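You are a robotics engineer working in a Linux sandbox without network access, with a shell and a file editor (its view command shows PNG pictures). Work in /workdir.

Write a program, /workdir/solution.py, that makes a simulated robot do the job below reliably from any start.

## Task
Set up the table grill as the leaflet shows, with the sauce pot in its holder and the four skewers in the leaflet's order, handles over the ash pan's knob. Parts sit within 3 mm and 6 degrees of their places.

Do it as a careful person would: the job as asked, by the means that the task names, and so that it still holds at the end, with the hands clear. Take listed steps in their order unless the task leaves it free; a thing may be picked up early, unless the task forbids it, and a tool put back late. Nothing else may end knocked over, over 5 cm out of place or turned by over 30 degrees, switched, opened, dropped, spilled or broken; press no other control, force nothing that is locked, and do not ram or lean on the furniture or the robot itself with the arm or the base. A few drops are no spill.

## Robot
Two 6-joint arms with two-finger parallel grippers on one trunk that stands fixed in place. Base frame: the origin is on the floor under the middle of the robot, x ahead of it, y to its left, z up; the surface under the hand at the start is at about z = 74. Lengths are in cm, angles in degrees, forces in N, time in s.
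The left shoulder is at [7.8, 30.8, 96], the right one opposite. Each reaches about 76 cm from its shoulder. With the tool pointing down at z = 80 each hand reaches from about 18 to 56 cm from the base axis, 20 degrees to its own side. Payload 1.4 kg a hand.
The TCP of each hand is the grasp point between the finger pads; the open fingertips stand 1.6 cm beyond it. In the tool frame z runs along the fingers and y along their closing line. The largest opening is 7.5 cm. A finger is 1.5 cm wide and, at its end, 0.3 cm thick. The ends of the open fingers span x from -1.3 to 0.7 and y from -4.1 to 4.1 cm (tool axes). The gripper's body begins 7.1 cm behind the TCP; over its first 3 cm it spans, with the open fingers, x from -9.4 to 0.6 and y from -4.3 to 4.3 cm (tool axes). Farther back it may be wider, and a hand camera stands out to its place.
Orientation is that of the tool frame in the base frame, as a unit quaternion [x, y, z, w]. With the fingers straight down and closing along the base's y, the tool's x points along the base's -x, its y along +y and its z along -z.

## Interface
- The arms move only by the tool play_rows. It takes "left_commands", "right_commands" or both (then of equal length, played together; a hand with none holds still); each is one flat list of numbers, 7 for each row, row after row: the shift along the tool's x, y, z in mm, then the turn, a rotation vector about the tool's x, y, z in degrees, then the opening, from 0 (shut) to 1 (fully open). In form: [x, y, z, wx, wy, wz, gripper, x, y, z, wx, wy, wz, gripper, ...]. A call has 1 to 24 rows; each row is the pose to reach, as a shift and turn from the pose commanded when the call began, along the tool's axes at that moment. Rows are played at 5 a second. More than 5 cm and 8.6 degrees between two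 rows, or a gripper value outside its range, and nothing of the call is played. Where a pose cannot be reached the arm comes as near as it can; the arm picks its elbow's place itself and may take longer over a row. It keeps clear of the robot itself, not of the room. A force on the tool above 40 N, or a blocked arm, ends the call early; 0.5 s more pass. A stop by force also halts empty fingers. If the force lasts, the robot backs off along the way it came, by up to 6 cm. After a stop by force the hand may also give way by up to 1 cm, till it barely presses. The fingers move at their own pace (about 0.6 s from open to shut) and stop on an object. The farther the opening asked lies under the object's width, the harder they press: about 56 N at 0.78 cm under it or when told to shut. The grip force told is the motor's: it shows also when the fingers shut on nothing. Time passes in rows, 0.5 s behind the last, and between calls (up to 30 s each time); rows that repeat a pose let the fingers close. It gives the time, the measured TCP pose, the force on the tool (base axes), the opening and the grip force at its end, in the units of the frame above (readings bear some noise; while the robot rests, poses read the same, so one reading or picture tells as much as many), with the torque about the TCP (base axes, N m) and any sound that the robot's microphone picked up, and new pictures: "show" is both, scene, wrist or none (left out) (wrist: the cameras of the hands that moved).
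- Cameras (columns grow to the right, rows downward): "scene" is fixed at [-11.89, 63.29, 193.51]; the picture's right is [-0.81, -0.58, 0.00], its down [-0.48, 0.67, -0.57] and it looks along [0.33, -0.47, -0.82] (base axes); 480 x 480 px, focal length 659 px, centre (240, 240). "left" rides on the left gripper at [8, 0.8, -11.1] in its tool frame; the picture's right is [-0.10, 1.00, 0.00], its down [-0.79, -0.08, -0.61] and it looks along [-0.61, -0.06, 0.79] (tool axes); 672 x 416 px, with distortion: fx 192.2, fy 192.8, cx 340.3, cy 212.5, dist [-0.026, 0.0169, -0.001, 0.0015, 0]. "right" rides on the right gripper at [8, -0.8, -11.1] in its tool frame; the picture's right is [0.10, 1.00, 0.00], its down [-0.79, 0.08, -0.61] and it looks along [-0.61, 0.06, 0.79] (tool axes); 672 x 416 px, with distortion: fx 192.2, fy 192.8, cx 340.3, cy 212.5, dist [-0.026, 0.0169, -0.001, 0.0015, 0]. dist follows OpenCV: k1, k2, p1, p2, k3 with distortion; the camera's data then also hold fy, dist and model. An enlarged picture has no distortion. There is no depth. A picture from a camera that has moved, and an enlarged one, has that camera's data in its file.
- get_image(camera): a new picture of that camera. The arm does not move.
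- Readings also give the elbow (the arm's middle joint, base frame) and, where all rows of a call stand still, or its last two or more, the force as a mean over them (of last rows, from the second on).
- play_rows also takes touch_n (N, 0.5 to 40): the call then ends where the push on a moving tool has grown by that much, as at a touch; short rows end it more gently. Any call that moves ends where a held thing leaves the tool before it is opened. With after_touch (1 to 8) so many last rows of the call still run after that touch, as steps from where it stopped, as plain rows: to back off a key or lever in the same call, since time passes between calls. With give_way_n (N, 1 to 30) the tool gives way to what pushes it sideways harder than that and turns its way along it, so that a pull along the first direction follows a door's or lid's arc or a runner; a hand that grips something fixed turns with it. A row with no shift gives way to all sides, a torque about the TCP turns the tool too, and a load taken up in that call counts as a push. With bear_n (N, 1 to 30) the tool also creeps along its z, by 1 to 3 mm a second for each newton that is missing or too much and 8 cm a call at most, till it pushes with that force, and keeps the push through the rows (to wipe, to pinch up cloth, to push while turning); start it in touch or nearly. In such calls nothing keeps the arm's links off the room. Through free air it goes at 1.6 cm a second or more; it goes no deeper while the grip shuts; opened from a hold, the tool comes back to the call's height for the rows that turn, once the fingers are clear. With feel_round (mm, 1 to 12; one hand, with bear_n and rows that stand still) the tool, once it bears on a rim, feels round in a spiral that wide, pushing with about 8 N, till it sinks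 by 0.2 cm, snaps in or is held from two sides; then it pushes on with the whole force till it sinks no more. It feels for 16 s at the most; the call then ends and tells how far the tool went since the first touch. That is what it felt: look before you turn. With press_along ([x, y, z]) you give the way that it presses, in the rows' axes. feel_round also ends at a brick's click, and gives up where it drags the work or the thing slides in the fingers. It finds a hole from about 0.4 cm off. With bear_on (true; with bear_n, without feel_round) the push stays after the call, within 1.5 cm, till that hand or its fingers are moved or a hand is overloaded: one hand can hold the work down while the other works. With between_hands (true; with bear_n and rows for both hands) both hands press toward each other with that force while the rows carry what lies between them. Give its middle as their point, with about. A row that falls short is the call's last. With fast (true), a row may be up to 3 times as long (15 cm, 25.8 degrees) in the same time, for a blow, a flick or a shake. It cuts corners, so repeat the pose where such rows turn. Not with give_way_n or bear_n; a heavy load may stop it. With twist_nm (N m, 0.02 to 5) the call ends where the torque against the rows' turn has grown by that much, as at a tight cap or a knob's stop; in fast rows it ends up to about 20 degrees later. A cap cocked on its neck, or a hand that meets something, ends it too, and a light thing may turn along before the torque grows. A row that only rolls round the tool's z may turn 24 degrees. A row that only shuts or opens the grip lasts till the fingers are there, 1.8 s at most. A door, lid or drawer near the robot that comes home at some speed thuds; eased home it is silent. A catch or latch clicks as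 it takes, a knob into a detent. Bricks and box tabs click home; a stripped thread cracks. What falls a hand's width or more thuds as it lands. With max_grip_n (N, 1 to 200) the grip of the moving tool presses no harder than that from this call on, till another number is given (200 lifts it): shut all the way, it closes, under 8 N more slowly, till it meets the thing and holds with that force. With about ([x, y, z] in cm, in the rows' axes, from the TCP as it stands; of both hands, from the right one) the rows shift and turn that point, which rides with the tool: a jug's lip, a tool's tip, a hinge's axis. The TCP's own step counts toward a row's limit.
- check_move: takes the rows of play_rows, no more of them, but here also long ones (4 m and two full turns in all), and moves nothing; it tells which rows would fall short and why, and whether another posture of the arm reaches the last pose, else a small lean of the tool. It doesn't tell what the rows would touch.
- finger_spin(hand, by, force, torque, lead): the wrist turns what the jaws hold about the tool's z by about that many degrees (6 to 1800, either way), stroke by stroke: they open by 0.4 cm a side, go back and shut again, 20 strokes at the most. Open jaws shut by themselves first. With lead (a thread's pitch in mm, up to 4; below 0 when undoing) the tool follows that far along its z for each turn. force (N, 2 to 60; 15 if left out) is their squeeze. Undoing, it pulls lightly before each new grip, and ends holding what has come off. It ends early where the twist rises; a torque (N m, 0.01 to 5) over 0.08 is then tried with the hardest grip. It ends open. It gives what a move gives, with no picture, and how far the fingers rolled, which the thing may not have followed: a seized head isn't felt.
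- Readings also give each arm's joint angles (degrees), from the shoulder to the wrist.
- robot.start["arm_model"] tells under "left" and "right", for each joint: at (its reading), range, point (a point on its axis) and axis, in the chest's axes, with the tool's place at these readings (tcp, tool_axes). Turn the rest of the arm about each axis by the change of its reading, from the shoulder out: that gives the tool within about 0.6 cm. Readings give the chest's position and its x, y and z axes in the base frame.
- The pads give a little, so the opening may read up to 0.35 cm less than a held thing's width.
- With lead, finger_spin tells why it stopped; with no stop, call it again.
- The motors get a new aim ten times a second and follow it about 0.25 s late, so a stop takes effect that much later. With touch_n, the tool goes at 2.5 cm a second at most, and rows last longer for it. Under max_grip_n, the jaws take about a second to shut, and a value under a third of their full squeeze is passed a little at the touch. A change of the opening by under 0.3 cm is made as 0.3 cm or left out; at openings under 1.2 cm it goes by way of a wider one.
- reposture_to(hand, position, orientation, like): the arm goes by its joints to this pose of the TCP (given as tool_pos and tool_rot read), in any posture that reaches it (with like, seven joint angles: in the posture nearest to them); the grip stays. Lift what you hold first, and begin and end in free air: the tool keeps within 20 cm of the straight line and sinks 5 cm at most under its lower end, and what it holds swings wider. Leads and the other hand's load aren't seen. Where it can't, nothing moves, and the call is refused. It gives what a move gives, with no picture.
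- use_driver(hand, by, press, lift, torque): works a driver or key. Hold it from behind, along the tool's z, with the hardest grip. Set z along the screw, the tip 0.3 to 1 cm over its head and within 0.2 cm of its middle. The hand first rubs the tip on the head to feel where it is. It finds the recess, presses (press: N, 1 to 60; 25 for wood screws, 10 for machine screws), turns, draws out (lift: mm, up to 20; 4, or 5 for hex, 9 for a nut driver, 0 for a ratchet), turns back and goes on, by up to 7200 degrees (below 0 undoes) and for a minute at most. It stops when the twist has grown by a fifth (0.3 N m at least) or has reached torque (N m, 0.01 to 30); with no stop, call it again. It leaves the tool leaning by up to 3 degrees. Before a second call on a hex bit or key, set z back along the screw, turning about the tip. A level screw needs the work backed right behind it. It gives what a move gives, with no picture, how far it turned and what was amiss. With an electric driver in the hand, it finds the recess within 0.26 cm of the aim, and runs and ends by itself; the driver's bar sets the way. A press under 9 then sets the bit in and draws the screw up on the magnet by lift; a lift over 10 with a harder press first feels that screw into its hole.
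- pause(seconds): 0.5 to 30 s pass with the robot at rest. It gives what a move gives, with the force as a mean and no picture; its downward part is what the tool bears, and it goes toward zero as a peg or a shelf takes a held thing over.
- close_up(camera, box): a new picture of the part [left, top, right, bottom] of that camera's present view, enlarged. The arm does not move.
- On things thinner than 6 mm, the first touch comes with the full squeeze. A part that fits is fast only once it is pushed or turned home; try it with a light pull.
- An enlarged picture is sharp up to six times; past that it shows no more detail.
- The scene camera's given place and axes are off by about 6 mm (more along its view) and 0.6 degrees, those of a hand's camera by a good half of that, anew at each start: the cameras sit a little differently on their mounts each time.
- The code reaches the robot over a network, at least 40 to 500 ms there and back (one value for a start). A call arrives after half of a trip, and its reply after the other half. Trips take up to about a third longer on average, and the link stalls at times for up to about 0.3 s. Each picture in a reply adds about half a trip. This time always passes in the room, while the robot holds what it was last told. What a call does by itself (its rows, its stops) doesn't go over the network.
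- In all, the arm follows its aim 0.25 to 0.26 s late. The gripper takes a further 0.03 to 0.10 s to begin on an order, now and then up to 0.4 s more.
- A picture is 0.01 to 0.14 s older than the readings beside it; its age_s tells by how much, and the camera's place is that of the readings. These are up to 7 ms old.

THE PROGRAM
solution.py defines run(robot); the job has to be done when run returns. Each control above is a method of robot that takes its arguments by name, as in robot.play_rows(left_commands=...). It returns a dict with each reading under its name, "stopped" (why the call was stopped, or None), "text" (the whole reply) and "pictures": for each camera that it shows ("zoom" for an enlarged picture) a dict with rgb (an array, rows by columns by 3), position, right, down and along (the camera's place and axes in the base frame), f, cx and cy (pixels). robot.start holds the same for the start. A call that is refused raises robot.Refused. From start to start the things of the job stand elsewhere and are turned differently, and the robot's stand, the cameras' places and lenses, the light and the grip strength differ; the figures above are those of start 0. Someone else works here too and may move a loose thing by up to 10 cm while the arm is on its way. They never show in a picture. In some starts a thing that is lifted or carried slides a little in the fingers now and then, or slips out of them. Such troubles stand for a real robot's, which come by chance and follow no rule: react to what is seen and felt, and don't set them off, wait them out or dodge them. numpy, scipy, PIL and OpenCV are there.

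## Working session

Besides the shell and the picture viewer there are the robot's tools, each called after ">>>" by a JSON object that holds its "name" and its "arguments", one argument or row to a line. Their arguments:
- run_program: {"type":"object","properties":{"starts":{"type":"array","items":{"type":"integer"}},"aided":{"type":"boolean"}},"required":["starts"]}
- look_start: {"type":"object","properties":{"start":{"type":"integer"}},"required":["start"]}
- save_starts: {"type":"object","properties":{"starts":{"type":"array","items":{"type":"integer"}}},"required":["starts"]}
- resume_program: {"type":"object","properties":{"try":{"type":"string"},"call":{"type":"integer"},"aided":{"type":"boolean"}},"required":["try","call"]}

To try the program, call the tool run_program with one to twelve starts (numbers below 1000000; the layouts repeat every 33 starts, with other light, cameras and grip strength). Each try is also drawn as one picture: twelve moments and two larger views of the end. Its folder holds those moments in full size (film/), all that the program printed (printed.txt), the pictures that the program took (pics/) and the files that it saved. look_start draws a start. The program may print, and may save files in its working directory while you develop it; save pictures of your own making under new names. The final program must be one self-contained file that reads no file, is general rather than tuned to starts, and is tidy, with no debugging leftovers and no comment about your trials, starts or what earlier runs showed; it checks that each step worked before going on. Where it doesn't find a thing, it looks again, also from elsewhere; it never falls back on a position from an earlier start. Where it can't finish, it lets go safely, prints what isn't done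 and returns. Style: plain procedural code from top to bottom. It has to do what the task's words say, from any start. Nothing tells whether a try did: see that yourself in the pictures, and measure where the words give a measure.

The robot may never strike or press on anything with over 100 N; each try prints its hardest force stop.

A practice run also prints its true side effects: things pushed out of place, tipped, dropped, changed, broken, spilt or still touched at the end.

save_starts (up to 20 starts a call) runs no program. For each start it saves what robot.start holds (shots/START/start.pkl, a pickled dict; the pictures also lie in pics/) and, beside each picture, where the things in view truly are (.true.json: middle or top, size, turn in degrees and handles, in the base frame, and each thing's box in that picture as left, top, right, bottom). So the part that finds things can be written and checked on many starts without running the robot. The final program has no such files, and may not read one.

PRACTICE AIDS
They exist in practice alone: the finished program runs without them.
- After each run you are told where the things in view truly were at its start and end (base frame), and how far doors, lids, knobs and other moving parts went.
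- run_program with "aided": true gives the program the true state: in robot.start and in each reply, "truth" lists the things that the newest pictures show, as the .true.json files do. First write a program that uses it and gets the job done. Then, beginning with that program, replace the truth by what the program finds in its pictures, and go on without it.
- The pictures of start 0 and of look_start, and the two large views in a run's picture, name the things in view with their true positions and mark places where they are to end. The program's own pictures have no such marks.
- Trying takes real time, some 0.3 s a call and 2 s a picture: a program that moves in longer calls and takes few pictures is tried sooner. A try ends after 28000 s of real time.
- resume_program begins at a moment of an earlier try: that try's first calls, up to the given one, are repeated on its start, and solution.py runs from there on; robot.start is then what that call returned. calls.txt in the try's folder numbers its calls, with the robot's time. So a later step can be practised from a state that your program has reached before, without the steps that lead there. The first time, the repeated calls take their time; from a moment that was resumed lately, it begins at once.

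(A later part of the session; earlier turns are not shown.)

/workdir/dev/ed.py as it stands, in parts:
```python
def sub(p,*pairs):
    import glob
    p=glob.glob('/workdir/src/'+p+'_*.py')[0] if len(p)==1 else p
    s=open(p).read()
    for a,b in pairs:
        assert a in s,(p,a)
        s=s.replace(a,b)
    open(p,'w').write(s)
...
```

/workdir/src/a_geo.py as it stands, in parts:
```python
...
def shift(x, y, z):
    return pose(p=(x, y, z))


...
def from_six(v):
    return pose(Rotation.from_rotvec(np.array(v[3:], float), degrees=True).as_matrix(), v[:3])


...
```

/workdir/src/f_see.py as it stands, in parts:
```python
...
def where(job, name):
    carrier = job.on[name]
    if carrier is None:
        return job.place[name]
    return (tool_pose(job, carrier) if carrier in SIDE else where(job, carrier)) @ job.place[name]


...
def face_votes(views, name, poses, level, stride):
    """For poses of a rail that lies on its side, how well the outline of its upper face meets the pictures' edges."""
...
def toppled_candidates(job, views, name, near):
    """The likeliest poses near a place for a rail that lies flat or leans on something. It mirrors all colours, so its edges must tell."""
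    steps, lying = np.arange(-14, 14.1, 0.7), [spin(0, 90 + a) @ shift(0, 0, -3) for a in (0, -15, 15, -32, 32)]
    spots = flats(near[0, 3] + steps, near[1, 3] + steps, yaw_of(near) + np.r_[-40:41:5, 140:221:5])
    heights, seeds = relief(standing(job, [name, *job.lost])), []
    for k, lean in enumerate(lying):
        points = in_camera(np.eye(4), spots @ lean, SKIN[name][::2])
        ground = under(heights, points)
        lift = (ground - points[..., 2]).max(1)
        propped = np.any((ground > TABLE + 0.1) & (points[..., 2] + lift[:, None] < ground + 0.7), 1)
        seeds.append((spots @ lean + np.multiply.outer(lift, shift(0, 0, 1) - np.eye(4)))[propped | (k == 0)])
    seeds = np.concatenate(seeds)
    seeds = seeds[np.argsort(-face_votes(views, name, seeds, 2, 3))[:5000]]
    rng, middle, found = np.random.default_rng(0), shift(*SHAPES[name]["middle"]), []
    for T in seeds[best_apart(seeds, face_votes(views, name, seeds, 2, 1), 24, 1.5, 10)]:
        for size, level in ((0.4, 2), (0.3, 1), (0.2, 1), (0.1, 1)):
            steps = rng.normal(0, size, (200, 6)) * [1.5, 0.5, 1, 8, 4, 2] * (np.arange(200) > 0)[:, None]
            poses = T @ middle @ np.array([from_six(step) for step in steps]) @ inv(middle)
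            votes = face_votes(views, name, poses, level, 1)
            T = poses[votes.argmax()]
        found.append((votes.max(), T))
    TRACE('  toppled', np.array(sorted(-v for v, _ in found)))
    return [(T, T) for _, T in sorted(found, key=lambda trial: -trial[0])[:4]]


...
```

```bash
cd /workdir && for s in 345 340 341; do echo == $s; awk '/TROUBLE dropped/{n++} n>=1' runs/045_start$s/trace.txt | grep -v "register\|toppled\|STATE" | cut -c1-170 | awk -v s=$s '(s==345 && /dropped second/){p=1} (s!=345){p=1} p' | head -48; done; cat dev/x_rail.py
```

```text
== 345
[387 866 1194] TROUBLE dropped second rail 
[394 881 1209]   locate second rail share 0.63 colour 0.50 length 1726 [42.97 40.56 74.5 ] -179
[394 881 1209]   locate second rail share 0.48 colour 0.50 length 1543 [43.3  35.11 74.34] 179
[394 881 1210]   locate second rail share 0.49 colour 0.50 length 661 [49.22 -6.61 80.83] -71
[394 881 1213]   locate second rail share 0.60 colour 0.50 length 1396 [45.5  38.56 79.41] 180
[394 881 1213]   locate second rail share 0.44 colour 0.50 length 2056 [41.83 43.37 74.4 ] 2
[394 881 1213]   locate second rail share 0.43 colour 0.50 length 1365 [48.94 44.05 72.57] -1
[394 881 1213]   locate second rail share 0.48 colour 0.50 length 1194 [51.67 38.58 79.69] 180
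[394 881 1214] bring second rail 1.47 left 22 True
[399 897 1226] look 60 l corr 0.37 0.4 *secon 0.41/1738 
[400 902 1230]   reach [0.43 0.26] [0.37 0.13 0.24]
[401 906 1233]   reach [0.17 0.25] [-0.13 -0.09 -0.24]
[403 906 1236] look 61 l corr 0.09 0.4 *secon 0.27/2344 
[403 906 1236]   locate second rail share 0.43 colour 0.50 length 2414 [43.59 40.69 74.41] -179
[403 906 1236]   locate second rail share 0.24 colour 0.50 length 2703 [43.88 35.99 74.42] 179
[403 906 1236]   locate second rail share 0.00 colour 0.50 length 0 [49.18 -6.57 80.9 ] -68
[403 906 1239]   locate second rail share 0.30 colour 0.50 length 392 [56.99 39.14 76.85] -172
[403 906 1239]   locate second rail share 0.35 colour 0.50 length 555 [57.99 38.69 76.1 ] -170
[403 906 1239]   locate second rail share 0.37 colour 0.50 length 692 [55.02 38.57 77.2 ] -169
[403 906 1239]   locate second rail share 0.26 colour 0.50 length 961 [53.53 37.81 76.74] -173
[403 906 1239] TROUBLE the second rail is not seen where it was 
[411 926 1258]   locate second rail share 0.60 colour 0.50 length 1690 [42.97 40.84 74.41] -179
[411 926 1258]   locate second rail share 0.46 colour 0.50 length 1492 [43.32 35.32 74.41] 179
[411 926 1258]   locate second rail share 0.50 colour 0.50 length 611 [49.29 -6.58 80.9 ] -69
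[411 926 1261]   locate second rail share 0.51 colour 0.50 length 1805 [43.99 43.31 73.92] 1
[411 926 1261]   locate second rail share 0.44 colour 0.50 length 2000 [42.38 43.41 73.94] 2
[411 926 1261]   locate second rail share 0.44 colour 0.50 length 1826 [44.39 43.58 73.67] 1
[411 926 1261]   locate second rail share 0.47 colour 0.50 length 1980 [42.16 43.75 72.73] -1
[411 926 1262] bring second rail 2.37 left 32 True
[416 940 1273] look 62 l corr 0.42 0.7 *secon 0.39/2144 
[417 946 1277]   reach [0.14 0.11] [0.11 0.08 0.11]
[419 946 1279] look 63 l corr 0.13 0.1 *secon 0.31/2029 
[419 946 1279] home second rail None 3.60 [0.31 0.16]
[420 951 1283]   reach [0.15 0.23] [0.11 0.08 0.21]
[422 951 1286] look 64 l corr 0.10 0.3 *secon 0.27/1918 
[422 951 1286]   locate second rail share 0.36 colour 0.50 length 1692 [43.34 40.86 74.41] -179
[422 951 1286]   locate second rail share 0.20 colour 0.50 length 1556 [43.85 35.71 74.42] 179
[422 951 1287]   locate second rail share 0.00 colour 0.50 length 0 [49.25 -6.64 80.9 ] -68
[422 951 1289]   locate second rail share 0.43 colour 0.50 length 39 [56.92 34.88 74.68] -22
[422 951 1289]   locate second rail share 0.00 colour 0.50 length 0 [55.26 30.38 80.04] 158
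[422 951 1289]   locate second rail share 0.64 colour 0.50 length 100 [54.54 48.05 80.97] 15
[422 951 1289]   locate second rail share 0.00 colour 0.50 length 0 [57.28 35.04 74.37] -23
[422 951 1289] TROUBLE the second rail is not seen where it was 
[430 972 1308]   locate second rail share 0.60 colour 0.50 length 1849 [43.1  40.79 74.41] -179
[430 972 1308]   locate second rail share 0.43 colour 0.50 length 1509 [43.44 35.33 74.41] 179
[430 972 1308]   locate second rail share 0.46 colour 0.50 length 549 [49.44 -6.68 80.9 ] -69
[430 972 1311]   locate second rail share 0.56 colour 0.50 length 1604 [45.43 38.44 79.93] 180
[430 972 1311]   locate second rail share 0.48 colour 0.50 length 1979 [44.55 43.46 73.78] 0
== 340
[301 710 953] TROUBLE dropped first rail 
[308 726 970]   locate first rail share 0.25 colour 0.50 length 2194 [55.26 24.39 74.49] -5
[308 726 970]   locate first rail share 0.00 colour 0.50 length 0 [ 43.56 -19.76  80.92] -63
[308 726 970]   locate first rail share 0.34 colour 0.50 length 725 [ 53.13 -15.01  80.87] -64
[308 726 973]   locate first rail share 0.83 colour 0.50 length 2071 [54.9  22.84 78.18] -179
[308 726 974]   locate first rail share 0.75 colour 0.50 length 1779 [53.61 22.92 76.79] -179
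[308 726 974]   locate first rail share 0.69 colour 0.50 length 1621 [59.35 22.74 76.21] -179
[308 726 974]   locate first rail share 0.67 colour 0.50 length 1519 [59.52 22.75 77.16] -179
[308 726 975] bring first rail -0.77 left 50 edgewise
[312 740 987] look 47 l corr 0.40 1.0 *first 0.72/2015 secon 0.39/1364 
[313 745 993]   reach [0.6  0.21] [-0.44 -0.37  0.13]
[314 749 999]   reach [0.26 0.25] [ 0.02 -0.25  0.21]
[316 749 1001] look 48 l corr 0.32 0.6 *first 0.60/1683 secon 0.35/1597 
[316 749 1001] home first rail None 3.60 [0.55 0.4 ]
[317 753 1006]   reach [0.57 0.35] [ 0.19 -0.51  0.3 ]
[318 757 1011]   reach [0.45 0.33] [ 0.16 -0.39  0.28]
[319 760 1016]   reach [0.4  0.36] [ 0.25 -0.28  0.31]
[321 760 1018] look 49 l corr 0.16 0.3 *first 0.61/1721 secon 0.35/1624 
[321 760 1018] home first rail None 3.60 [0.58 0.42]
[322 766 1025]   reach [1.11 1.84] [ 0.84 -0.63  1.68]
[323 770 1030]   reach [1.09 1.73] [ 0.87 -0.57  1.6 ]
[325 770 1032] look 50 l corr 0.17 0.3 rail  0.44/1779 *first 0.62/1964 secon 0.21/1821 
[325 770 1032] home first rail None 0 [1.39 1.91]
[325 770 1032] TROUBLE the fingers do not get round the first rail 
[332 786 1053]   locate first rail share 0.44 colour 0.50 length 1948 [55.8  24.3  74.49] -4
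[332 786 1053]   locate first rail share 0.00 colour 0.50 length 0 [ 43.59 -20.09  80.92] -63
[332 786 1053]   locate first rail share 0.28 colour 0.50 length 559 [ 53.07 -15.27  80.92] -63
[332 786 1056]   locate first rail share 0.62 colour 0.50 length 2159 [51.98 24.02 82.14] 177
[332 786 1056]   locate first rail share 0.62 colour 0.50 length 1691 [53.63 29.15 79.27] -3
[332 786 1056]   locate first rail share 0.62 colour 0.50 length 1798 [53.53 29.22 79.11] -3
[332 786 1056]   locate first rail share 0.66 colour 0.50 length 1603 [53.58 29.21 78.94] -3
[332 786 1057] bring first rail inf left 0 edgewise
[332 786 1057] TROUBLE the first rail lies where it cannot be grasped 
[337 797 1069]   locate first rail share 0.31 colour 0.50 length 1284 [56.31 24.51 74.49] -4
[337 797 1069]   locate first rail share 0.00 colour 0.50 length 0 [ 43.56 -20.35  80.92] -63
[337 797 1069]   locate first rail share 0.32 colour 0.50 length 840 [ 53.02 -15.53  80.92] -63
[337 797 1073]   locate first rail share 0.85 colour 0.50 length 2012 [54.25 23.76 78.07] 177
[337 797 1074]   locate first rail share 0.57 colour 0.50 length 2628 [49.16 24.08 78.9 ] 177
[337 797 1074]   locate first rail share 0.64 colour 0.50 length 2135 [52.08 24.3  77.63] 177
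[337 797 1074]   locate first rail share 0.77 colour 0.50 length 1926 [52.97 23.75 78.01] 177
[337 797 1075] bring first rail -2.76 left 49 edgewise
[341 812 1089] look 51 l corr 0.34 0.8 rail  0.35/1609 grate 0.48/446 *first 0.71/1550 secon 0.18/2011 
[342 818 1096]   reach [0.2  1.53] [0.04 0.19 1.5 ]
[343 822 1102]   reach [0.16 1.47] [-0.    0.13  1.44]
[344 826 1111]   reach [0.15 1.42] [0.05 0.1  1.4 ]
[346 826 1114] look 52 l corr 0.04 0.1 rail  0.36/1669 *first 0.74/1710 secon 0.15/2043 
[346 826 1114] home first rail None 3.60 [0.26 1.66]
[347 832 1121]   reach [0.33 4.97] [-0.02  0.25  4.95]
== 341
[509 1306 1615] TROUBLE dropped first rail 
[516 1322 1628]   locate first rail share 0.62 colour 0.50 length 1753 [54.16 26.7  74.36] 3
[516 1322 1628]   locate first rail share 0.17 colour 0.50 length 678 [ 45.78 -18.85  80.97] -58
[516 1322 1628]   locate first rail share 0.44 colour 0.50 length 471 [ 55.43 -13.84  80.91] -64
[516 1322 1631]   locate first rail share 0.90 colour 0.50 length 780 [52.94 23.8  76.01] -177
[516 1322 1631]   locate first rail share 0.86 colour 0.50 length 2159 [52.93 23.81 77.12] -177
[516 1322 1632]   locate first rail share 0.59 colour 0.50 length 2293 [47.74 23.54 76.45] -177
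[516 1322 1632]   locate first rail share 0.59 colour 0.50 length 2296 [47.78 23.57 76.19] -177
[516 1322 1632] bring first rail -1.01 left 38 edgewise
[520 1337 1645] look 75 l corr 0.32 1.0 *first 0.82/1816 
[521 1342 1649]   reach [0.21 0.23] [-0.04 -0.19 -0.2 ]
[523 1342 1651] look 76 l corr 0.09 0.2 *first 0.81/1996 secon 0.50/2161 
[523 1342 1651] home first rail None 3.60 [0.26 0.2 ]
[524 1348 1658]   reach [1.24 1.1 ] [ 0.31 -1.2   0.98]
[526 1348 1660] look 77 l corr 0.24 0.2 *first 0.79/1840 secon 0.44/1921 
[526 1348 1660] home first rail None 0 [1.44 1.25]
[526 1348 1660] TROUBLE the fingers do not get round the first rail 
[533 1364 1677]   locate first rail share 0.56 colour 0.50 length 1432 [53.94 26.75 74.46] 3
[533 1364 1677]   locate first rail share 0.18 colour 0.50 length 1072 [ 45.45 -18.75  80.94] -64
[533 1364 1677]   locate first rail share 0.40 colour 0.50 length 417 [ 55.16 -13.87  80.91] -64
[533 1364 1681]   locate first rail share 0.84 colour 0.50 length 1956 [52.47 23.95 78.2 ] -177
[533 1364 1681]   locate first rail share 0.65 colour 0.50 length 1519 [57.21 24.19 75.81] -177
[533 1364 1681]   locate first rail share 0.65 colour 0.50 length 1553 [57.5  24.2  77.22] -177
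[533 1364 1681]   locate first rail share 0.53 colour 0.50 length 2611 [47.36 23.82 79.42] -177
[533 1364 1682] bring first rail inf left 0 edgewise
[533 1364 1682] TROUBLE the first rail lies where it cannot be grasped 
[538 1375 1692]   locate first rail share 0.55 colour 0.50 length 1425 [53.71 26.7  74.46] 3
[538 1375 1692]   locate first rail share 0.13 colour 0.50 length 1107 [ 45.27 -18.31  80.93] -64
[538 1375 1692]   locate first rail share 0.38 colour 0.50 length 383 [ 55.19 -13.8   80.9 ] -63
[538 1375 1696]   locate first rail share 0.81 colour 0.50 length 1948 [52.43 24.02 78.44] -177
[538 1375 1696]   locate first rail share 0.52 colour 0.50 length 2605 [47.35 23.58 77.97] -177
[538 1375 1696]   locate first rail share 0.80 colour 0.50 length 1907 [51.51 24.08 76.49] -177
[538 1375 1696]   locate first rail share 0.53 colour 0.50 length 2596 [47.16 23.74 79.55] -177
[538 1375 1696] bring first rail inf left 0 edgewise
[538 1375 1696] TROUBLE the first rail lies where it cannot be grasped 
[543 1386 1706]   locate first rail share 0.53 colour 0.50 length 1545 [53.67 26.73 74.47] 3
[543 1386 1706]   locate first rail share 0.18 colour 0.50 length 1190 [ 45.43 -18.22  80.93] -63
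[543 1386 1706]   locate first rail share 0.42 colour 0.50 length 445 [ 55.05 -13.86  80.9 ] -63
[543 1386 1709]   locate first rail share 0.57 colour 0.50 length 2441 [47.55 23.56 77.02] -177
[543 1386 1709]   locate first rail share 0.82 colour 0.50 length 2016 [51.45 23.88 77.23] -177
[543 1386 1709]   locate first rail share 0.74 colour 0.50 length 2226 [51.29 24.11 80.96] -177
[543 1386 1709]   locate first rail share 0.78 colour 0.50 length 1999 [51.34 24.2  76.46] -177
[543 1386 1710] bring first rail -0.70 left 39 edgewise
[547 1399 1721] look 78 l corr 0.61 1.3 *first 0.81/1876 secon 0.45/2226 
[548 1405 1726]   reach [0.28 0.17] [-0.15  0.22  0.14]
[550 1405 1728] look 79 l corr 0.07 0.3 *first 0.85/1974 secon 0.35/2404 
[550 1405 1728] home first rail None 3.60 [0.23 0.55]
[551 1411 1735]   reach [0.29 3.65] [-0.22  0.23  3.57]
# development only: drop each rail once, to practise the recovery; stop once both rails are in
_pick=pick; _dropped=set(); _rng=[None]
def pick(job,hand,name,grasp):
    _pick(job,hand,name,grasp)
    if _rng[0] is None: _rng[0]=np.random.default_rng(int(abs(job.robot.start['left_tool_pos'][0])*1000))
    r=_rng[0]
    if name in _dropped or name not in RAILS: return
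    _dropped.add(name)
    up=r.uniform(0,8); d=np.r_[unit((where(job,'grill')-where(job,name))[:2,3])*r.uniform(0,1)**2*12+r.normal(0,0.5,2),up]
    play(job,hand,between(job.aim[hand],shift(0,0,up)@job.aim[hand],1.5,5)+between(shift(0,0,up)@job.aim[hand],shift(*d)@job.aim[hand]@spin(2,r.normal(0,5)),1.5,5))
    TRACE('TEXT DROP',name,d)
    set_fingers(job,hand,r.uniform(0.8,2))
    lose(job,name)
    raise RuntimeError('dropped '+name)
_next=next_step
def next_step(job):
    return False if set(RAILS)<=job.settled else _next(job)
MOST_SETBACKS=12
```

```bash
cd /workdir && cat src/i_look.py
```

```text
# ---------------------------------------------------------------- looking

TILES = ([0, 0, 336, 208], [336, 0, 672, 208])
VIEW_SLACK = np.array([0.6, 0.6, 0.6, 1.5, 1.5, 1.5])
CLOSE_FIT = 0.72
PUSHES = flats(np.linspace(-10.5, 10.5, 61), np.linspace(-10.5, 10.5, 61), [0], 0)
REPEATS = {"grate": (1.805, 0, 0), "pepper": (0, 2.06, 0)}


def zoom(job, hand, window):
    return job.robot.close_up(camera=hand, box=[int(side) for side in window])["pictures"]["zoom"]


def cover_of(job, hand, tool):
    """What the two hands and the robot's platform hide from this hand's camera, in its tool's frame."""
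    other = inv(tool) @ tool_pose(job, OTHER[hand])
    return hull(hand_solids(job.reply[hand + "_opening"], 0.25) + [carry(inv(tool), PLATFORM)]
                + [carry(other, solid) for solid in hand_solids(job.reply[OTHER[hand] + "_opening"], 0.25) + CAMERA_SOLIDS])


def take_view(job, hand, windows, whole=True):
    shots = ([job.robot.get_image(camera=hand)["pictures"][hand]] if whole else []) + [zoom(job, hand, window) for window in windows]
    tool = tool_pose(job, hand)
    return {"hand": hand, "joints": read_joints(job.reply, hand), "tool": tool, "guess": tool, "slack": VIEW_SLACK,
            "cover": cover_of(job, hand, tool), "pictures": [prepare(shot, job.mount[hand]) for shot in shots]}


def window_on(job, hand, points, least=170):
    """The part of the hand's picture that shows these points."""
    pixels = project(job.lens[hand], carry(inv(tool_pose(job, hand) @ job.mount[hand]), points))
    low, high = np.clip([pixels.min(0) - 12, pixels.max(0) + 12], 0, [672, 416])
    size = np.array([1, 416 / 672]) * np.clip(np.max((high - low) * [1, 672 / 416]), least, 400)
    corner = np.clip((low + high - size) / 2, 0, [672, 416] - size)
    return [*corner, *(corner + size)]


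def outline_points(job, hand, names):
    """Points on the named things that the hand does not hide from its camera."""
    tool = tool_pose(job, hand)
    points = np.vstack([carry(where(job, name), SKIN[name]) for name in names])
    seen = carry(inv(tool @ job.mount[hand]), points)
    shown = in_frame(job.lens[hand], seen) & (seen[:, 1] < 0.25 * seen[:, 2])
    return points[shown] if shown.any() else points


def align(job, view, pictures):
    """The view's tool, turned so that the edges of the things on the table lie about where the pictures have edges."""
    camera, steps = view["tool"] @ pictures[0]["mount"], np.arange(-4, 4.1, 0.5)
    turns = np.array(list(itertools.product(steps, steps, (-2, -1, 0, 1, 2))))
    R, scores, total = Rotation.from_rotvec(turns, degrees=True).as_matrix().astype(np.float32), 0, 1e-6
    for picture in pictures:
        rows = []
        for name, T in standing(job, job.lost):
            index = edges_in_view(picture, camera, SHAPES[name], T, blockers_of(job, view, [name]))
            seen, _, _, lengths = edge_lines(picture, inv(camera) @ T, SHAPES[name], index)
            rows += list(np.c_[seen, SHAPES[name]["runs"][index] @ (inv(camera) @ T)[:3, :3].T, lengths * (0.3 if name == "grate" else 1)])
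        if len(rows) > 30:
            rows = np.array(rows, np.float32)
            length = rows[:, 6].sum()
            rows = rows[np.searchsorted(np.cumsum(rows[:, 6]), (np.arange(300) + 0.5) / 300 * length)]
            scores += edge_scores(picture, 1 if picture["f"] < 300 else 2, rows[:, :3] @ R, rows[:, 3:6] @ R).mean(1) * length
            total += length
    return camera @ pose(R[np.argmax(scores / total - 0.002 * np.sum(turns ** 2, 1))]) @ inv(pictures[0]["mount"])


def register(job, view, pictures, tries=6):
    """Find the pose of the view's tool among the things on the table, as they are known."""
    names = [name for name, _ in standing(job, job.lost)]
    rigid, rng, best = {name: [0.01] * 6 for name in names}, np.random.default_rng(0), (-1, view["tool"])
    for k in range(tries):
        start = {**view, "tool": view["guess"] @ shift(*rng.normal(0, 0.6 * (k > 0), 3)), "pictures": pictures}
        start["tool"] = start["tool"] if k == 1 else align(job, start, pictures)
        poses, shares = match(job, [start], names, (0.7, 0.6, 0.5, 0.4, 0.3, 0.25), slack=rigid)
        mark = sum(share * length for share, length in shares.values()) / (sum(length for _, length in shares.values()) + 1)
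        best = max(best, (mark, poses[0]), key=lambda pair: pair[0])
        if mark > 0.7:
            break
    TRACE('  register', k, best[0], to_six(inv(view["guess"]) @ best[1]))
    view["tool"] = best[1]


def rivals_of(job, name, length):
    """Other places of a thing that look much like its known one, each with the lead that it needs: a rail may lean in its
    sockets, and the grate's bars and the pieces of pepper repeat."""
    if name in RAILS:
        return [(nearest_seat(job, name) @ shift(0, 0, abs(a) / 7) @ spin(0, a) @ shift(0, 0, -abs(a) / 7), 0.08 + 0.05 * (a != 0))
                for a in (0, -4, 4, -8, 8)]
    return [(job.place[name] @ shift(*np.multiply(REPEATS[name], s)), abs(s) * (0.022 + 60 / length)) for s in (0, -1, 1)]


def follow_rivals(job, views, name, share, length):
    """Take a rival place for a thing if the views fit clearly better that way."""
    found = [(max(share, 0.34), job.place[name])]
    slack = {name: (0.1, 0.08, 0.05, 1.0, 0.1, 0.4)} if name in RAILS else None
    for job.place[name], lead in rivals_of(job, name, length):
        poses, shares = match(job, steadied(views, 0.005), [name], (0.2, 0.15, 0.1, 0.08), slack=slack)
        carrier = poses[0] if job.on[name] in SIDE else where(job, name) @ inv(job.place[name])
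        found.append((shares.get(name, [0])[0] - lead, inv(carrier) @ poses[name]))
    best, job.place[name] = max(found, key=lambda trial: trial[0])
    if gap(found[0][1], job.place[name])[0] > 1 or name in RAILS and best > found[0][0]: TRACE('  RIVAL', name, np.array([t[0] for t in found]), to_six(inv(found[0][1]) @ job.place[name]))
    return best > found[0][0]


def follow_push(job, views, name, here):
    """A thing that was pushed along its own edges still fits its old place in part. Take another place if it fits clearly better."""
    poses = here @ PUSHES
    guesses = poses[best_apart(poses, edge_votes(job, views, name, poses, 2), 4, 1.0, 5)]
    if gap(here, guesses[0])[0] < 1:
        return False
    trials = locate(job, steadied(views), name, [(T, T) for T in (here, *guesses)])
    found = [(trial.mark + 0.05 * (gap(here, trial.poses[name])[0] < 1), trial.poses[name]) for trial in trials]
    _, best = max(found + [(0, here)], key=lambda trial: trial[0])
    TRACE('  pushed', name, np.array([t[0] for t in found]), to_six(inv(here) @ best))
    if gap(here, best)[0] < 1:
        return False
    job.place[name] = best
    return True


def slides(xs, zs, swings):
    """Ways in which a thing can move between the fingers."""
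    return np.array([shift(x, 0, z) @ spin(1, a) for x in xs for z in zs for a in swings])


SLIDES = np.concatenate([slides(np.arange(-1.5, 1.6, 0.3), np.arange(-0.9, 2.2, 0.3), range(-30, 31, 2)),
                         slides(np.arange(-0.84, 0.9, 0.12), np.arange(-0.6, 0.9, 0.12), range(-5, 6))])


def follow_slide(job, views, name):
    """Allow for a held thing having slid or swung between the fingers, if the views fit clearly better that way.

    The grate's bars look alike at any slant, so a wide swing of it is believed only where the known pose fits badly.
    """
    views, held, tool = steadied(views, 0.005), job.place[name], views[0]["tool"]
    poses, found = tool @ SLIDES @ held, []
    for T in [tool @ held, *poses[best_apart(poses, edge_votes(job, views, name, poses, 1), 3, 0.8, 5)]]:
        job.place[name] = inv(tool) @ T
        slack = {name: (0.3, slack_of(job, name)[1], 0.3, 0.3, 3, 0.3)} if found else None
        fitted, shares = match(job, views, [name], (0.3, 0.25, 0.2, 0.15, 0.1, 0.08), slack=slack)
        share, length = shares.get(name, (0, 0))
        found.append((share - 0.05 * gap(inv(held), inv(fitted[name]) @ tool)[0], length, inv(tool) @ fitted[name]))
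        if found[0][0] > CLOSE_FIT:
            break
    share, length, _ = found[0]
    least, widest = max(0.7 * length, 350, 10 * SHAPES[name]["outline"]), 7 if name == "grate" and share > 0.58 else 40
    better = [(mark, T) for mark, shown, T in found
              if shown > least and mark > max(share + 0.03 + 50 / shown, 0.45) and gap(held, T)[1] < widest]
    job.place[name] = max(better, key=lambda trial: trial[0])[1] if better else held
    if better: TRACE('  SLID', name, np.array([t[0] for t in found]), to_six(job.place[name] @ inv(held)))
    return bool(better)


def check_blade(job, views, name):
    """Note whether a skewer's blade lies flat or stands on its edge."""
    T, solid, sums = where(job, name), hull([solid for colour, solid in SHAPES[name]["parts"] if colour != "mirror"]), np.full((2, 2), 1e-6)
    for view, (k, P) in itertools.product(views, enumerate((T, T @ spin(1, 90)))):
        picture = view["pictures"][-1]
        camera = view["tool"] @ picture["mount"]
        index = edges_in_view(picture, camera, BLADE, P, blockers_of(job, view, [name]) + [(solid, T)])
        if len(index):
            _, pixels, runs, lengths = edge_lines(picture, inv(camera) @ P, BLADE, index)
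            sums[k] += find_edges(picture, pixels, runs, 1.2)[1] @ lengths, lengths.sum()
    flat_share, edge_share = sums[:, 0] / sums[:, 1]
    TRACE('  blade', name, flat_share, edge_share, sums[:, 1])
    if sums[:, 1].min() > 100 and abs(flat_share - edge_share) > 0.1:
        job.on_edge[name] = edge_share > flat_share


def take_views(job, hand, focus):
    """A view with a close-up of the focus; at the grill, the other hand adds one from where it stands by.

    Seen from there, the bars of a grate that is held above the rim crowd together and would mislead the fit.
    """
    views, other = [take_view(job, hand, [window_on(job, hand, outline_points(job, hand, focus))])], OTHER[hand]
    if any(name in with_load(job, "grill") for name in focus) and overlooks(job, other, tool_pose(job, other)):
        points = np.vstack([carry(where(job, name), SKIN[name]) for name in {"grill", *focus}])
        views.append(take_view(job, other, [window_on(job, other, points, 112)], other in job.travelled))
        if held_by(job, hand) == "grate" and where(job, "grate")[2, 3] > TABLE + 8.8:
            views[1]["ignore"] = "grate"
    return views


def look(job, hand, focus):
    """Improve all poses by new views of the focus; things that are not where they were are sought in them.

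    Returns the names of the things that they show in their known places.
    """
    views, load, pushed = take_views(job, hand, focus), held_by(job, hand), []
    names, fine = [name for name in job.place if name not in job.lost], (0.5, 0.4, 0.3, 0.25, 0.2, 0.15, 0.1, 0.08)
    for again in (False, True):
        for view in views[::-1]:
            doubt = min(0.15 + np.abs(view["joints"] - job.last_seen_at.get(view["hand"], 999)).max() / 60, 0.6)
            if view["hand"] in job.travelled or again and view["hand"] == hand:
                doubt, view["slack"] = 1.0, VIEW_SLACK
                register(job, view, view["pictures"][:1 if view["hand"] == hand else 2], 4)
            view["slack"] = VIEW_SLACK * doubt
        slack = {name: slack_of(job, name, doubt) for name in names}
        poses, shares = match(job, views, names, fine, slack=slack)
        fitted = [{**view, "tool": poses[k]} for k, view in enumerate(views)]
        loose = [name for name in focus if name in PARTS and name in shares and job.on[name] is None]
        pushed += [name for name in loose if follow_push(job, fitted, name, poses[name])]
        doubtful = [name for name in RAILS if job.on.get(name) == "grill" and load != "grill" and shares.get(name, [1])[0] < 0.55]
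        doubtful += [name for name in REPEATS if name in focus and name in shares and job.on[name] != "grill"]
        changed = [follow_rivals(job, fitted, name, *shares[name]) for name in doubtful if shares[name][1] > 600]
        if load and load != "grill" and shares.get(load, [0])[0] < CLOSE_FIT:
            changed.append(follow_slide(job, fitted, load))
        if any(changed) or pushed:
            poses, shares = match(job, fitted, names, fine[2:], slack=slack)
        seen = [name for name in shares if shares[name][0] > (0.3 if name in (*RAILS, "skewer rest") else 0.42)]
        if set(focus) <= {*seen, load} or doubt == 1:
            break
    near = {*focus, *(job.on[name] for name in focus)}
    wanted = {*focus, *(job.on[name] for name in focus if name not in seen)}
    missed = [name for name, (share, length) in shares.items()
              if name not in seen and (name in wanted or share < 0.22 and length > (300 if name in near else 700))]
    if missed:
        poses, _ = match(job, fitted, seen, (0.3, 0.2, 0.1, 0.08), slack=slack)
    adopt(job, views, poses, [name for name in seen if name in near or job.on[name] == "grill" or plainly_seen(*shares[name])])
    for view in views:
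        learn_error(job, view)
        job.travelled.discard(view["hand"])
    job.unsure -= set(seen) & set(focus)
    for name in set(seen) & set(focus) & set(FOODS):
        if job.on[name] == "grill":
            check_blade(job, views, name)
    TRACE_LOOK(job, views, shares, focus)
    for name in missed:
        if job.on[name] is None or name in focus and job.on[name] in RACKS:
            job.lost.update(with_load(job, name))
            seek(job, views, name, 0.0 if name in wanted else 0.62)
    return [name for name in seen if name not in pushed]


def seek(job, views, name, least=0.0):
    """Search the views for a lost thing near its last place, and for what it carried; least is the share of edges it must show."""
    if enter(job, views, name, where(job, name), least):
        job.lost -= set(with_load(job, name))
    return name in job.place and name not in job.lost


def viewpoint(job, target, turn=0):
    """The hand and the tool's pose for a good view of a point on the table; turn picks among several."""
    hand = "left" if (target[1] > -4) != (turn % 3 == 2 and abs(target[1]) < 25) else "right"
    hand = OTHER[hand] if held_by(job, hand) else hand
    away = unit(np.r_[target[:2] - [6, 30 * SIDE[hand]], 0])
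    tools = np.array([aimed(hand, np.r_[(target - away * back)[:2], z], tilt, (0, 30, 0, -30)[turn % 4])
                      for back in np.arange(-4, 40, 4.0) for z in (96, 100, 104) for tilt in (0, 10, 20, 30)])
    seen = (np.linalg.inv(tools @ job.mount[hand]) @ np.r_[target, 1])[:, :3]
    cost = np.abs(seen[:, 1] / seen[:, 2] + 0.33) * 8 + np.abs(np.linalg.norm(seen, axis=1) - 36) / 8 + reach_cost(job, hand, tools, 0)
    cost[headroom(job, hand, tools, 4) < 3] = np.inf
    return hand, tools[cost.argmin()]


def search(job, name):
    """Look for a thing from several sides: round its last place if it had one, and else all over the table."""
    last = [where(job, name)[:3, 3] * [1, 1, 0] + [0, 0, TABLE]] * 3 if name in job.place else []
    all_over = [np.array([x, y, TABLE]) for x, y in ((45, -45), (45, -8), (45, 30), (65, 15), (65, -30), (30, -20))]
    for turn, target in enumerate(last + all_over):
        hand, T = viewpoint(job, target, turn if turn < len(last) else 0)
        job.opening[hand] = 7.5
        go(job, hand, T)
        view = take_view(job, hand, TILES)
        register(job, view, view["pictures"])
        improve(job, [view])
        learn_error(job, view)
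        if name in RAILS: TRACE_SAVE(f'search{_CALLS[0]}', job, [[view]])
        if 0 < turn < len(last) and job.on[name] in RACKS:
            seek(job, [view], job.on[name], 0.62)
        if enter(job, [view], name) if turn >= len(last) else seek(job, [view], name):
            job.lost -= set(with_load(job, name))
            return
    raise RuntimeError(f"the {name} is not to be found")


def learn_mount(job, hand, pictures):
    """Where the camera truly sits on the hand, from close-ups of the open fingertips."""
    ties = [(None, "tool", np.eye(4), [0.001] * 6), (None, "tips", np.eye(4), (0.4, 0.4, 0.4, 0.05, 0.05, 0.05))]
    shape = fingertips_shape()
    sightings = [(picture, "tool", "tips", shape, ()) for picture in pictures]
    trials = [fit({"tool": np.eye(4), "tips": shift(*guess)}, ties, sightings, (0.3, 0.25, 0.2, 0.15, 0.1, 0.07, 0.05, 0.05))
              for guess in itertools.product((-0.9, -0.3, 0.3, 0.9), (-0.5, 0, 0.5), (-0.7, 0, 0.7))]
    poses, shares = max(trials, key=lambda trial: trial[1]["tips"][0])
    TRACE('mount', hand, to_six(poses["tips"]), shares)
    if shares["tips"][0] > 0.5:
        job.mount[hand] = inv(poses["tips"]) @ job.mount[hand]


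def survey(job, sideways):
    """Find the things from two poses of each hand. Returns the views."""
    near, far = [], []
    for hand in SIDE:
        views, tips = [], []
        for x, z, tilt in ((27, 105, 12), (42, 108, 24)):
            go(job, hand, shift(x, sideways * SIDE[hand], z) @ spin(1, -tilt) @ DOWN)
            views.append(take_view(job, hand, TILES, False))
            tips.append(prepare(zoom(job, hand, [230, 160, 450, 296]), job.mount[hand]))
        learn_mount(job, hand, tips)
        for picture in views[0]["pictures"] + views[1]["pictures"]:
            picture["mount"] = job.mount[hand]
        learn_wood(job, views[0])
        near.append(views[0])
        far.append(views[1])
    TRACE_SAVE('survey', job, (near, far))
    return take_in(job, near, far)


def take_in(job, near, far):
    views = anchor(job, [{**view, "slack": (0.5, 0.5, 0.5, 3, 3, 3)} for view in far])
    if views:
        improve(job, views, (0.6, 0.5, 0.4, 0.3, 0.3, 0.2))
        for view in views:
            learn_error(job, view)
        for view in near:
            if view["hand"] in job.last_seen_at:
                view["tool"] = view["guess"] = corrected(view["hand"], job.error[view["hand"]], view["joints"])
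                view["slack"] = (0.3, 0.3, 0.3, 0.8, 0.8, 0.8)
                register(job, view, view["pictures"])
                views.append(view)
        improve(job, views)
        for name in THINGS[1:]:
            if name not in FOODS or "skewer rest" in job.place:
                enter(job, views, name)
    return views


# The foods' printed colours against the paper: brightness, red over green and green over blue (logarithms).
PRINTED = {"sausage": (-0.8, 0.45, 0.05), "maize": (-0.65, 0.2, 0.45), "pepper": (-0.9, -0.15, 0.2), "cheese": (-0.25, 0.02, 0.12)}


def printed_order(view, picture, leaflet):
    """How badly the colours fit in the last panel of a leaflet in this pose, and its four foods from left to right."""
    u, w = np.meshgrid(np.arange(7, 26, 0.1), np.arange(15, -1, -0.1))
    seen = carry(inv(view["tool"] @ picture["mount"]) @ leaflet @ BOARD, np.stack([u, 0 * u, w], -1))
    shown = in_frame(picture, seen)
    if shown.mean() < 0.4:
        return np.inf, None
    tint = tints(sample(picture["tones"][0], project(picture, seen)))
    paper = shown & (tint[..., 0] > np.percentile(tint[shown][:, 0], 50))
    patches = cv2.blur(tint - np.median(tint[paper], 0), (5, 13)) + 9 * ~shown[..., None]
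    misfit = {food: np.sum(((patches - colour) / [0.3, 0.1, 0.1]) ** 2, -1) for food, colour in PRINTED.items()}
    return min((sum(misfit[food][:, k * step:k * step + 130] for k, food in enumerate(order)).min(), order)
               for order in itertools.permutations(FOODS) for step in range(12, 18))


def best_reading(views, leaflet):
    return min((printed_order(view, picture, leaflet) for view in views for picture in view["pictures"]), key=lambda reading: reading[0])


def read_order(job, views):
    """Read the skewers' order in these views; where they don't show it clearly, look at the leaflet from other places."""
    for turn in range(7):
        misfit, order = best_reading(views, where(job, "leaflet"))
        TRACE('order', misfit, order)
        if misfit < 3 + 0.7 * turn:
            return order
        panel = carry(where(job, "leaflet") @ BOARD, [(u, 0, w) for u in (7, 24) for w in (0, 15)])
        hand, T = viewpoint(job, panel.mean(0), turn)
        go(job, hand, T)
        views = [take_view(job, hand, [window_on(job, hand, panel)])]
        register(job, views[0], views[0]["pictures"][:1])
        if turn == 0 or not enter(job, views, "leaflet"):
            improve(job, views)
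    raise RuntimeError("the leaflet cannot be read")
```

```bash
cd /workdir && cp -r src dev/src_bak14 && cat > /tmp/e.py <<'EOF'
from ed import *
sub('f',('''    seeds = np.concatenate(seeds)
    seeds = seeds[np.argsort(-face_votes(views, name, seeds, 2, 3))[:5000]]
''','''    seeds = np.concatenate(seeds + [[where(job, "rail stand") @ shift(pin, y, 0.4) @ from_six([0, 0, 0, roll, pin / 3, turn]) @ shift(-pin, 0, 0)
                                     for pin in (-11.8, 11.8) for y in (-2.2, 2.2) for roll in range(-24, 25, 6) for turn in range(-8, 9, 2)]])
    seeds = seeds[np.argsort(-face_votes(views, name, seeds, 2, 3))[:5000]]
'''))
EOF
dev/py /tmp/e.py; sed -n 1,80p src/a_geo.py; cat dev/ed.py; cat dev/lib.py | head -60
```

```text
"""Set up the table grill as its leaflet shows: ash pan, grate, both rails, sauce pot, then the skewers in the printed order.

The things are found and followed by fitting their shapes to the edges in the hand cameras' pictures. The same fits tell where
each hand truly is, so every grasp and every placing is corrected by sight, and looked at again before the next step begins.
"""
import itertools
from types import SimpleNamespace

import cv2
import numpy as np
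from scipy.sparse import csr_matrix
from scipy.sparse.csgraph import dijkstra
from scipy.spatial.transform import Rotation

TABLE = 74.0
SIDE = {"left": 1.0, "right": -1.0}
OTHER = {"left": "right", "right": "left"}
UP = np.array([0.0, 0.0, 1.0])


# ---------------------------------------------------------------- poses (4 x 4 matrices; cm, degrees)

def pose(R=None, p=(0, 0, 0)):
    T = np.eye(4)
    if R is not None:
        T[:3, :3] = R
    T[:3, 3] = p
    return T


def shift(x, y, z):
    return pose(p=(x, y, z))


def spin(axis, degrees):
    c, s = np.cos(np.radians(degrees)), np.sin(np.radians(degrees))
    i, j = (axis + 1) % 3, (axis + 2) % 3
    T = np.eye(4)
    T[i, i], T[i, j], T[j, i], T[j, j] = c, -s, s, c
    return T


def flat(x, y, yaw, z=TABLE):
    return shift(x, y, z) @ spin(2, yaw)


def inv(T):
    return pose(T[:3, :3].T, -T[:3, :3].T @ T[:3, 3])


def carry(T, points):
    return np.asarray(points, float) @ T[:3, :3].T + T[:3, 3]


def to_six(T):
    return np.r_[T[:3, 3], Rotation.from_matrix(T[:3, :3]).as_rotvec(degrees=True)]


def from_six(v):
    return pose(Rotation.from_rotvec(np.array(v[3:], float), degrees=True).as_matrix(), v[:3])


def gap(A, B):
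    """Distance and angle between two poses."""
    v = to_six(inv(A) @ B)
    return np.linalg.norm(v[:3]), np.linalg.norm(v[3:])


def yaw_of(T):
    return np.degrees(np.arctan2(T[1, 0], T[0, 0]))


def unit(v):
    return v / np.maximum(np.linalg.norm(v, axis=-1, keepdims=True), 1e-9)


def blend(A, B, t):
    return A @ from_six(to_six(inv(A) @ B) * t)


def sub(p,*pairs):
    import glob
    p=glob.glob('/workdir/src/'+p+'_*.py')[0] if len(p)==1 else p
    s=open(p).read()
    for a,b in pairs:
        assert a in s,(p,a)
        s=s.replace(a,b)
    open(p,'w').write(s)
def cut(p,a,b,new):
    import glob
    p=glob.glob('/workdir/src/'+p+'_*.py')[0]
    s=open(p).read();i=s.index(a);j=s.index(b,i+1) if b else len(s)
    open(p,'w').write(s[:i]+new+s[j:])
from base import *
import glob as _g
for _f in sorted(_g.glob('/workdir/src/*.py')): exec(compile(open(_f).read(),_f,'exec'))
from mot1 import true_poses,overlay,start_truth
VERB=[]
def TRACE(*a): VERB.append(' '.join(('%.2f'%x if isinstance(x,(float,np.floating)) else str(x)) for x in a))
def TRACE_LOOK(*a): pass
def TRACE_SAVE(*a): pass
def TRACE_STATE(*a): pass
def revive(v):
    for p in v['pictures']:
        if p['rgb'].ndim<3: p['rgb']=cv2.imdecode(p['rgb'],1)
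        t=p['rgb'].astype(np.float32);p['tones']=[cv2.GaussianBlur(t,(0,0),s) for s in (0.8,1.6,3.2)]
    return v
def rd(run,s): return glob.glob(f'/workdir/runs/{int(run):03d}_*{s}')[0] if not os.path.exists(f'/workdir/runs/{int(run):03d}_start{s}') else f'/workdir/runs/{int(run):03d}_start{s}'
import os
def load_look(run,s,n):
    st,v,tr=pickle.load(open(rd(run,s)+f"/look{n}.pkl","rb"));v["more"]=[revive(w) for w in v.get("more",[])];return SimpleNamespace(**{'unsure':set(),'handled':set(),**st}),revive(v),tr
def load_views(run,s,tag='survey'):
    st,vs,tr=pickle.load(open(rd(run,s)+f'/{tag}.pkl','rb'));return SimpleNamespace(**{'unsure':set(),'handled':set(),**st}),[[revive(v) for v in x] for x in vs]
def draw(job,v,scale=1):
    return [np.ascontiguousarray(overlay(p,v['tool']@p['mount'],[(SHAPES[n],where(job,n)) for n in job.place],scale,[(v['cover'],v['tool'])])) for p in v['pictures']]
_CALLS=[0]
```

```bash
cd /workdir && cat src/h_move.py
```

```text
# ---------------------------------------------------------------- moving the arms
#
# job.aim[hand] is the pose last commanded. The joints stick within a band round their command; rocking the command across
# that band, by FRICTION degrees either way, makes them follow its middle.

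FRICTION = np.array([0.45, 1.2, -1.0, -0.85, 0.62, 0.6])
EMPTY = 0.08


def held_by(job, hand):
    return next((name for name in job.on if job.on[name] == hand), None)


def play(job, hand, aims, **options):
    """Command these poses, one row each; a call that is stopped, or that loses the load, raises RuntimeError."""
    while aims:
        aims = between(job.aim[hand], aims[0], 4.5, 8) + aims[1:]
        batch, aims = aims[:24], aims[24:]
        rows = [np.r_[to_six(inv(job.aim[hand]) @ T) * [10, 10, 10, 1, 1, 1], job.opening[hand] / 7.5] for T in batch]
        job.reply = job.robot.play_rows(**{hand + "_commands": np.ravel(rows).tolist()}, **options)
        stopped, load = job.reply["stopped"], held_by(job, hand)
        job.aim[hand] = read_pose(job.reply, hand) if stopped or "out of reach" in job.reply["text"] else batch[-1]
        if load and ("left the tool" in (stopped or "") or job.reply[hand + "_opening"] < EMPTY):
            lose(job, load)
            raise RuntimeError(f"the {load} has slipped out of the fingers")
        if stopped:
            raise RuntimeError(f"the {hand} arm was stopped: {stopped}")


def aim_for(job, hand, T):
    """The command that brings the tool truly to this pose, or near it within the joints' limits."""
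    return tool_at(hand, np.clip(joints_to(job, hand, T), LOW + 2, HIGH - 2))


def between(A, B, pace, turn):
    distance, angle = gap(A, B)
    count = int(max(distance / pace, angle / turn)) + 1
    return [blend(A, B, (k + 1) / count) for k in range(count)]


def rocked(hand, aims, sizes):
    signs = np.where(np.arange(len(aims)) % 4 < 2, 1.0, -1.0)
    band = FRICTION * [1, max(np.hypot(aims[-1][0, 3] - 6, aims[-1][1, 3] - 30 * SIDE[hand]) / 44, 1), 1, 1, 1, 1]
    return [tool_at(hand, joints_for(hand, T) + sign * size * band) for T, sign, size in zip(aims, signs, sizes)] + aims[-1:]


def settle(job, hand):
    """Bring a hand in free air to rest in the middle of its joints' bands."""
    play(job, hand, rocked(hand, [job.aim[hand]] * 14, np.linspace(1.7, 0.9, 14)))
    job.aim[hand] = read_pose(job.reply, hand)


def glide_to_aim(job, hand, aim, pace=0.3):
    path = between(job.aim[hand], aim, pace, 3 * pace)
    play(job, hand, rocked(hand, path + [aim] * 12, np.r_[np.full(len(path), 1.25), np.linspace(1.5, 0.9, 12)]))


def glide(job, hand, T, pace=0.3):
    """Move the tool slowly and exactly along a straight line to a true pose."""
    glide_to_aim(job, hand, aim_for(job, hand, T), pace)


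def miss(job, hand, T):
    """How far the ends of the load, or the fingertips, are from where this pose of the tool has them: sideways and in height."""
    load, points = held_by(job, hand), np.array([(1.0, 1, 0), (1, -1, 0), (-1, 1, 0), (-1, -1, 0)]) * 3
    if load:
        points = carry(job.place[load], SHAPES[load]["middle"] + points * np.ptp(SHAPES[load]["corners"], axis=0) / 7)
    off = carry(tool_pose(job, hand), points) - carry(T, points)
    return np.array([np.linalg.norm(off[:, :2], axis=1).max(), np.abs(off[:, 2]).max()])


def reach(job, hand, T, within, tries=4):
    """Glide to a true pose and take up what the joints lag behind, unless something holds the hand back."""
    for turn in range(tries):
        glide(job, hand, T, 0.5 if gap(tool_pose(job, hand), T)[0] > 3 else 0.3)
        x, y, z = read_pose(job.reply, hand)[:3, 3] - job.aim[hand][:3, 3]
        TRACE('  reach', miss(job, hand, T), read_pose(job.reply, hand)[:3, 3] - job.aim[hand][:3, 3])
        held_back = np.linalg.norm([x, y, max(z, -0.2 * z)]) > 0.9 and headroom(job, hand, tool_pose(job, hand)[None], 0.4)[0] < 0.4
        if np.all(miss(job, hand, T) < within) or held_back:
            break
        job.aim[hand] = blend(job.aim[hand], read_pose(job.reply, hand), 0.7 if turn == 0 else 0.5)


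def ease(job, hand, T):
    """Move a few millimetres to a true pose, rocking hardly more than the joints' bands take up."""
    for _ in range(4):
        aim = aim_for(job, hand, T) @ inv(read_pose(job.reply, hand)) @ job.aim[hand]
        aims = [blend(job.aim[hand], aim, min(k / 5, 1)) for k in range(1, 11)]
        play(job, hand, rocked(hand, aims, np.linspace(1.1, 0.9, 10)))
        TRACE('  ease', miss(job, hand, T), (tool_pose(job, hand)[:3, 3] - T[:3, 3]) @ where(job, "grill")[:3, :3])
        if np.all(miss(job, hand, T) < (0.1, 0.15)):
            break


def set_fingers(job, hand, opening, force=60):
    job.opening[hand] = opening
    play(job, hand, [job.aim[hand]] * 3, max_grip_n=force)
    return job.reply[hand + "_opening"]


def hand_points(job, hand):
    load = held_by(job, hand)
    return np.vstack([BODY, finger_points(7.5)] + ([carry(job.place[load], SKIN[load])] if load else []))


def headroom(job, hand, tools, margin):
    """For each pose of the tool, how high the hand and its load are over what stands within a margin of them."""
    points = spread_out(tools, hand_points(job, hand))
    return (points[..., 2] - under(relief(standing(job), margin), points)).min(1)


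def aim_over(job, hand, T):
    """A command for a pose on the way; where the arm is too short for it, it swings up so that nothing hangs any lower."""
    q, points = np.clip(joints_to(job, hand, T), LOW + 2, HIGH - 2), hand_points(job, hand)
    for _ in range(3):
        q[1] -= max(np.max(carry(T, points)[:, 2] - carry(corrected(hand, job.error[hand], q), points)[:, 2]), 0)
    return tool_at(hand, q)


def travel(job, hand, T):
    """Take the hand and what it holds to a true pose, over everything that stands in the way."""
    a, b = joints_to(job, hand, tool_pose(job, hand)), joints_to(job, hand, T)
    path = np.array([corrected(hand, job.error[hand], q) for q in np.linspace(a, b, int(np.abs(b - a).max() / 2.5) + 2)])
    lifts = np.maximum((6.0 if held_by(job, hand) in FOODS else 4.5) - headroom(job, hand, path, 2.4), 0)
    lifts = np.minimum(np.maximum.accumulate(lifts), np.maximum.accumulate(lifts[::-1])[::-1])
    steps = np.abs(np.arange(len(path))[:, None] - np.arange(len(path)))
    lifts = np.maximum((lifts - np.maximum(steps - 3, 0)).max(1), 0)
    aims = [job.aim[hand]]
    for k, P in enumerate([shift(0, 0, lift) @ P for lift, P in zip(lifts, path)] + [T]):
        aims += between(aims[-1], aim_over(job, hand, P), 2.0 if k in (0, len(path)) else 3.0, 6.0)
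        aims += aims[-1:] * 2 * (k in (0, len(path) - 1))
    job.travelled.add(hand)
    play(job, hand, aims[1:])


WORKSPACE = wire([box(-12, 18, -14, 7, 2, 15)], 7)
OPEN_HAND = hull(hand_solids(7.5, 0.5))


def overlooks(job, hand, T):
    """Whether the empty hand in this pose is out of the way and its camera has the whole grill in plain view."""
    if "grill" not in job.place or held_by(job, hand) or T[1, 3] * SIDE[hand] < 41 or T[2, 3] < 97:
        return False
    camera, points = T @ job.mount[hand], carry(where(job, "grill"), WORKSPACE)
    return np.mean(in_frame(job.lens[hand], carry(inv(camera), points), 25) & ~hidden(camera[:3, 3], points, [(OPEN_HAND, T)])) > 0.9


def stand_by(job, hand):
    """Take a hand out of the other's way, if it can be to where it overlooks the grill."""
    if overlooks(job, hand, tool_pose(job, hand)):
        return
    side, best = SIDE[hand], aimed(hand, (22, 50 * SIDE[hand], 100))
    tools = np.array([shift(x, 46 * side, z) @ spin(2, -side * heading) @ spin(0, -side * lean) @ spin(1, -tilt) @ DOWN
                      for x in (24, 30, 36) for z in (102, 107) for heading in (-20, 0, 20, 40)
                      for lean in (0, 15) for tilt in (10, 25, 40)])
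    costs = reach_cost(job, hand, tools, 0) - (tools @ job.mount[hand])[:, 2, 3] / 5
    costs[headroom(job, hand, tools, 4) <= 5] = np.inf
    for k in np.argsort(costs)[:np.isfinite(costs).sum()]:
        if overlooks(job, hand, tools[k] @ spin(1, -3)) and overlooks(job, hand, tools[k] @ spin(1, 3)):
            best = tools[k]
            break
    if np.any(np.array(gap(tool_pose(job, hand), best)) > (5, 10)):
        travel(job, hand, best)


def go(job, hand, T):
    stand_by(job, OTHER[hand])
    travel(job, hand, T)
    settle(job, hand)
```

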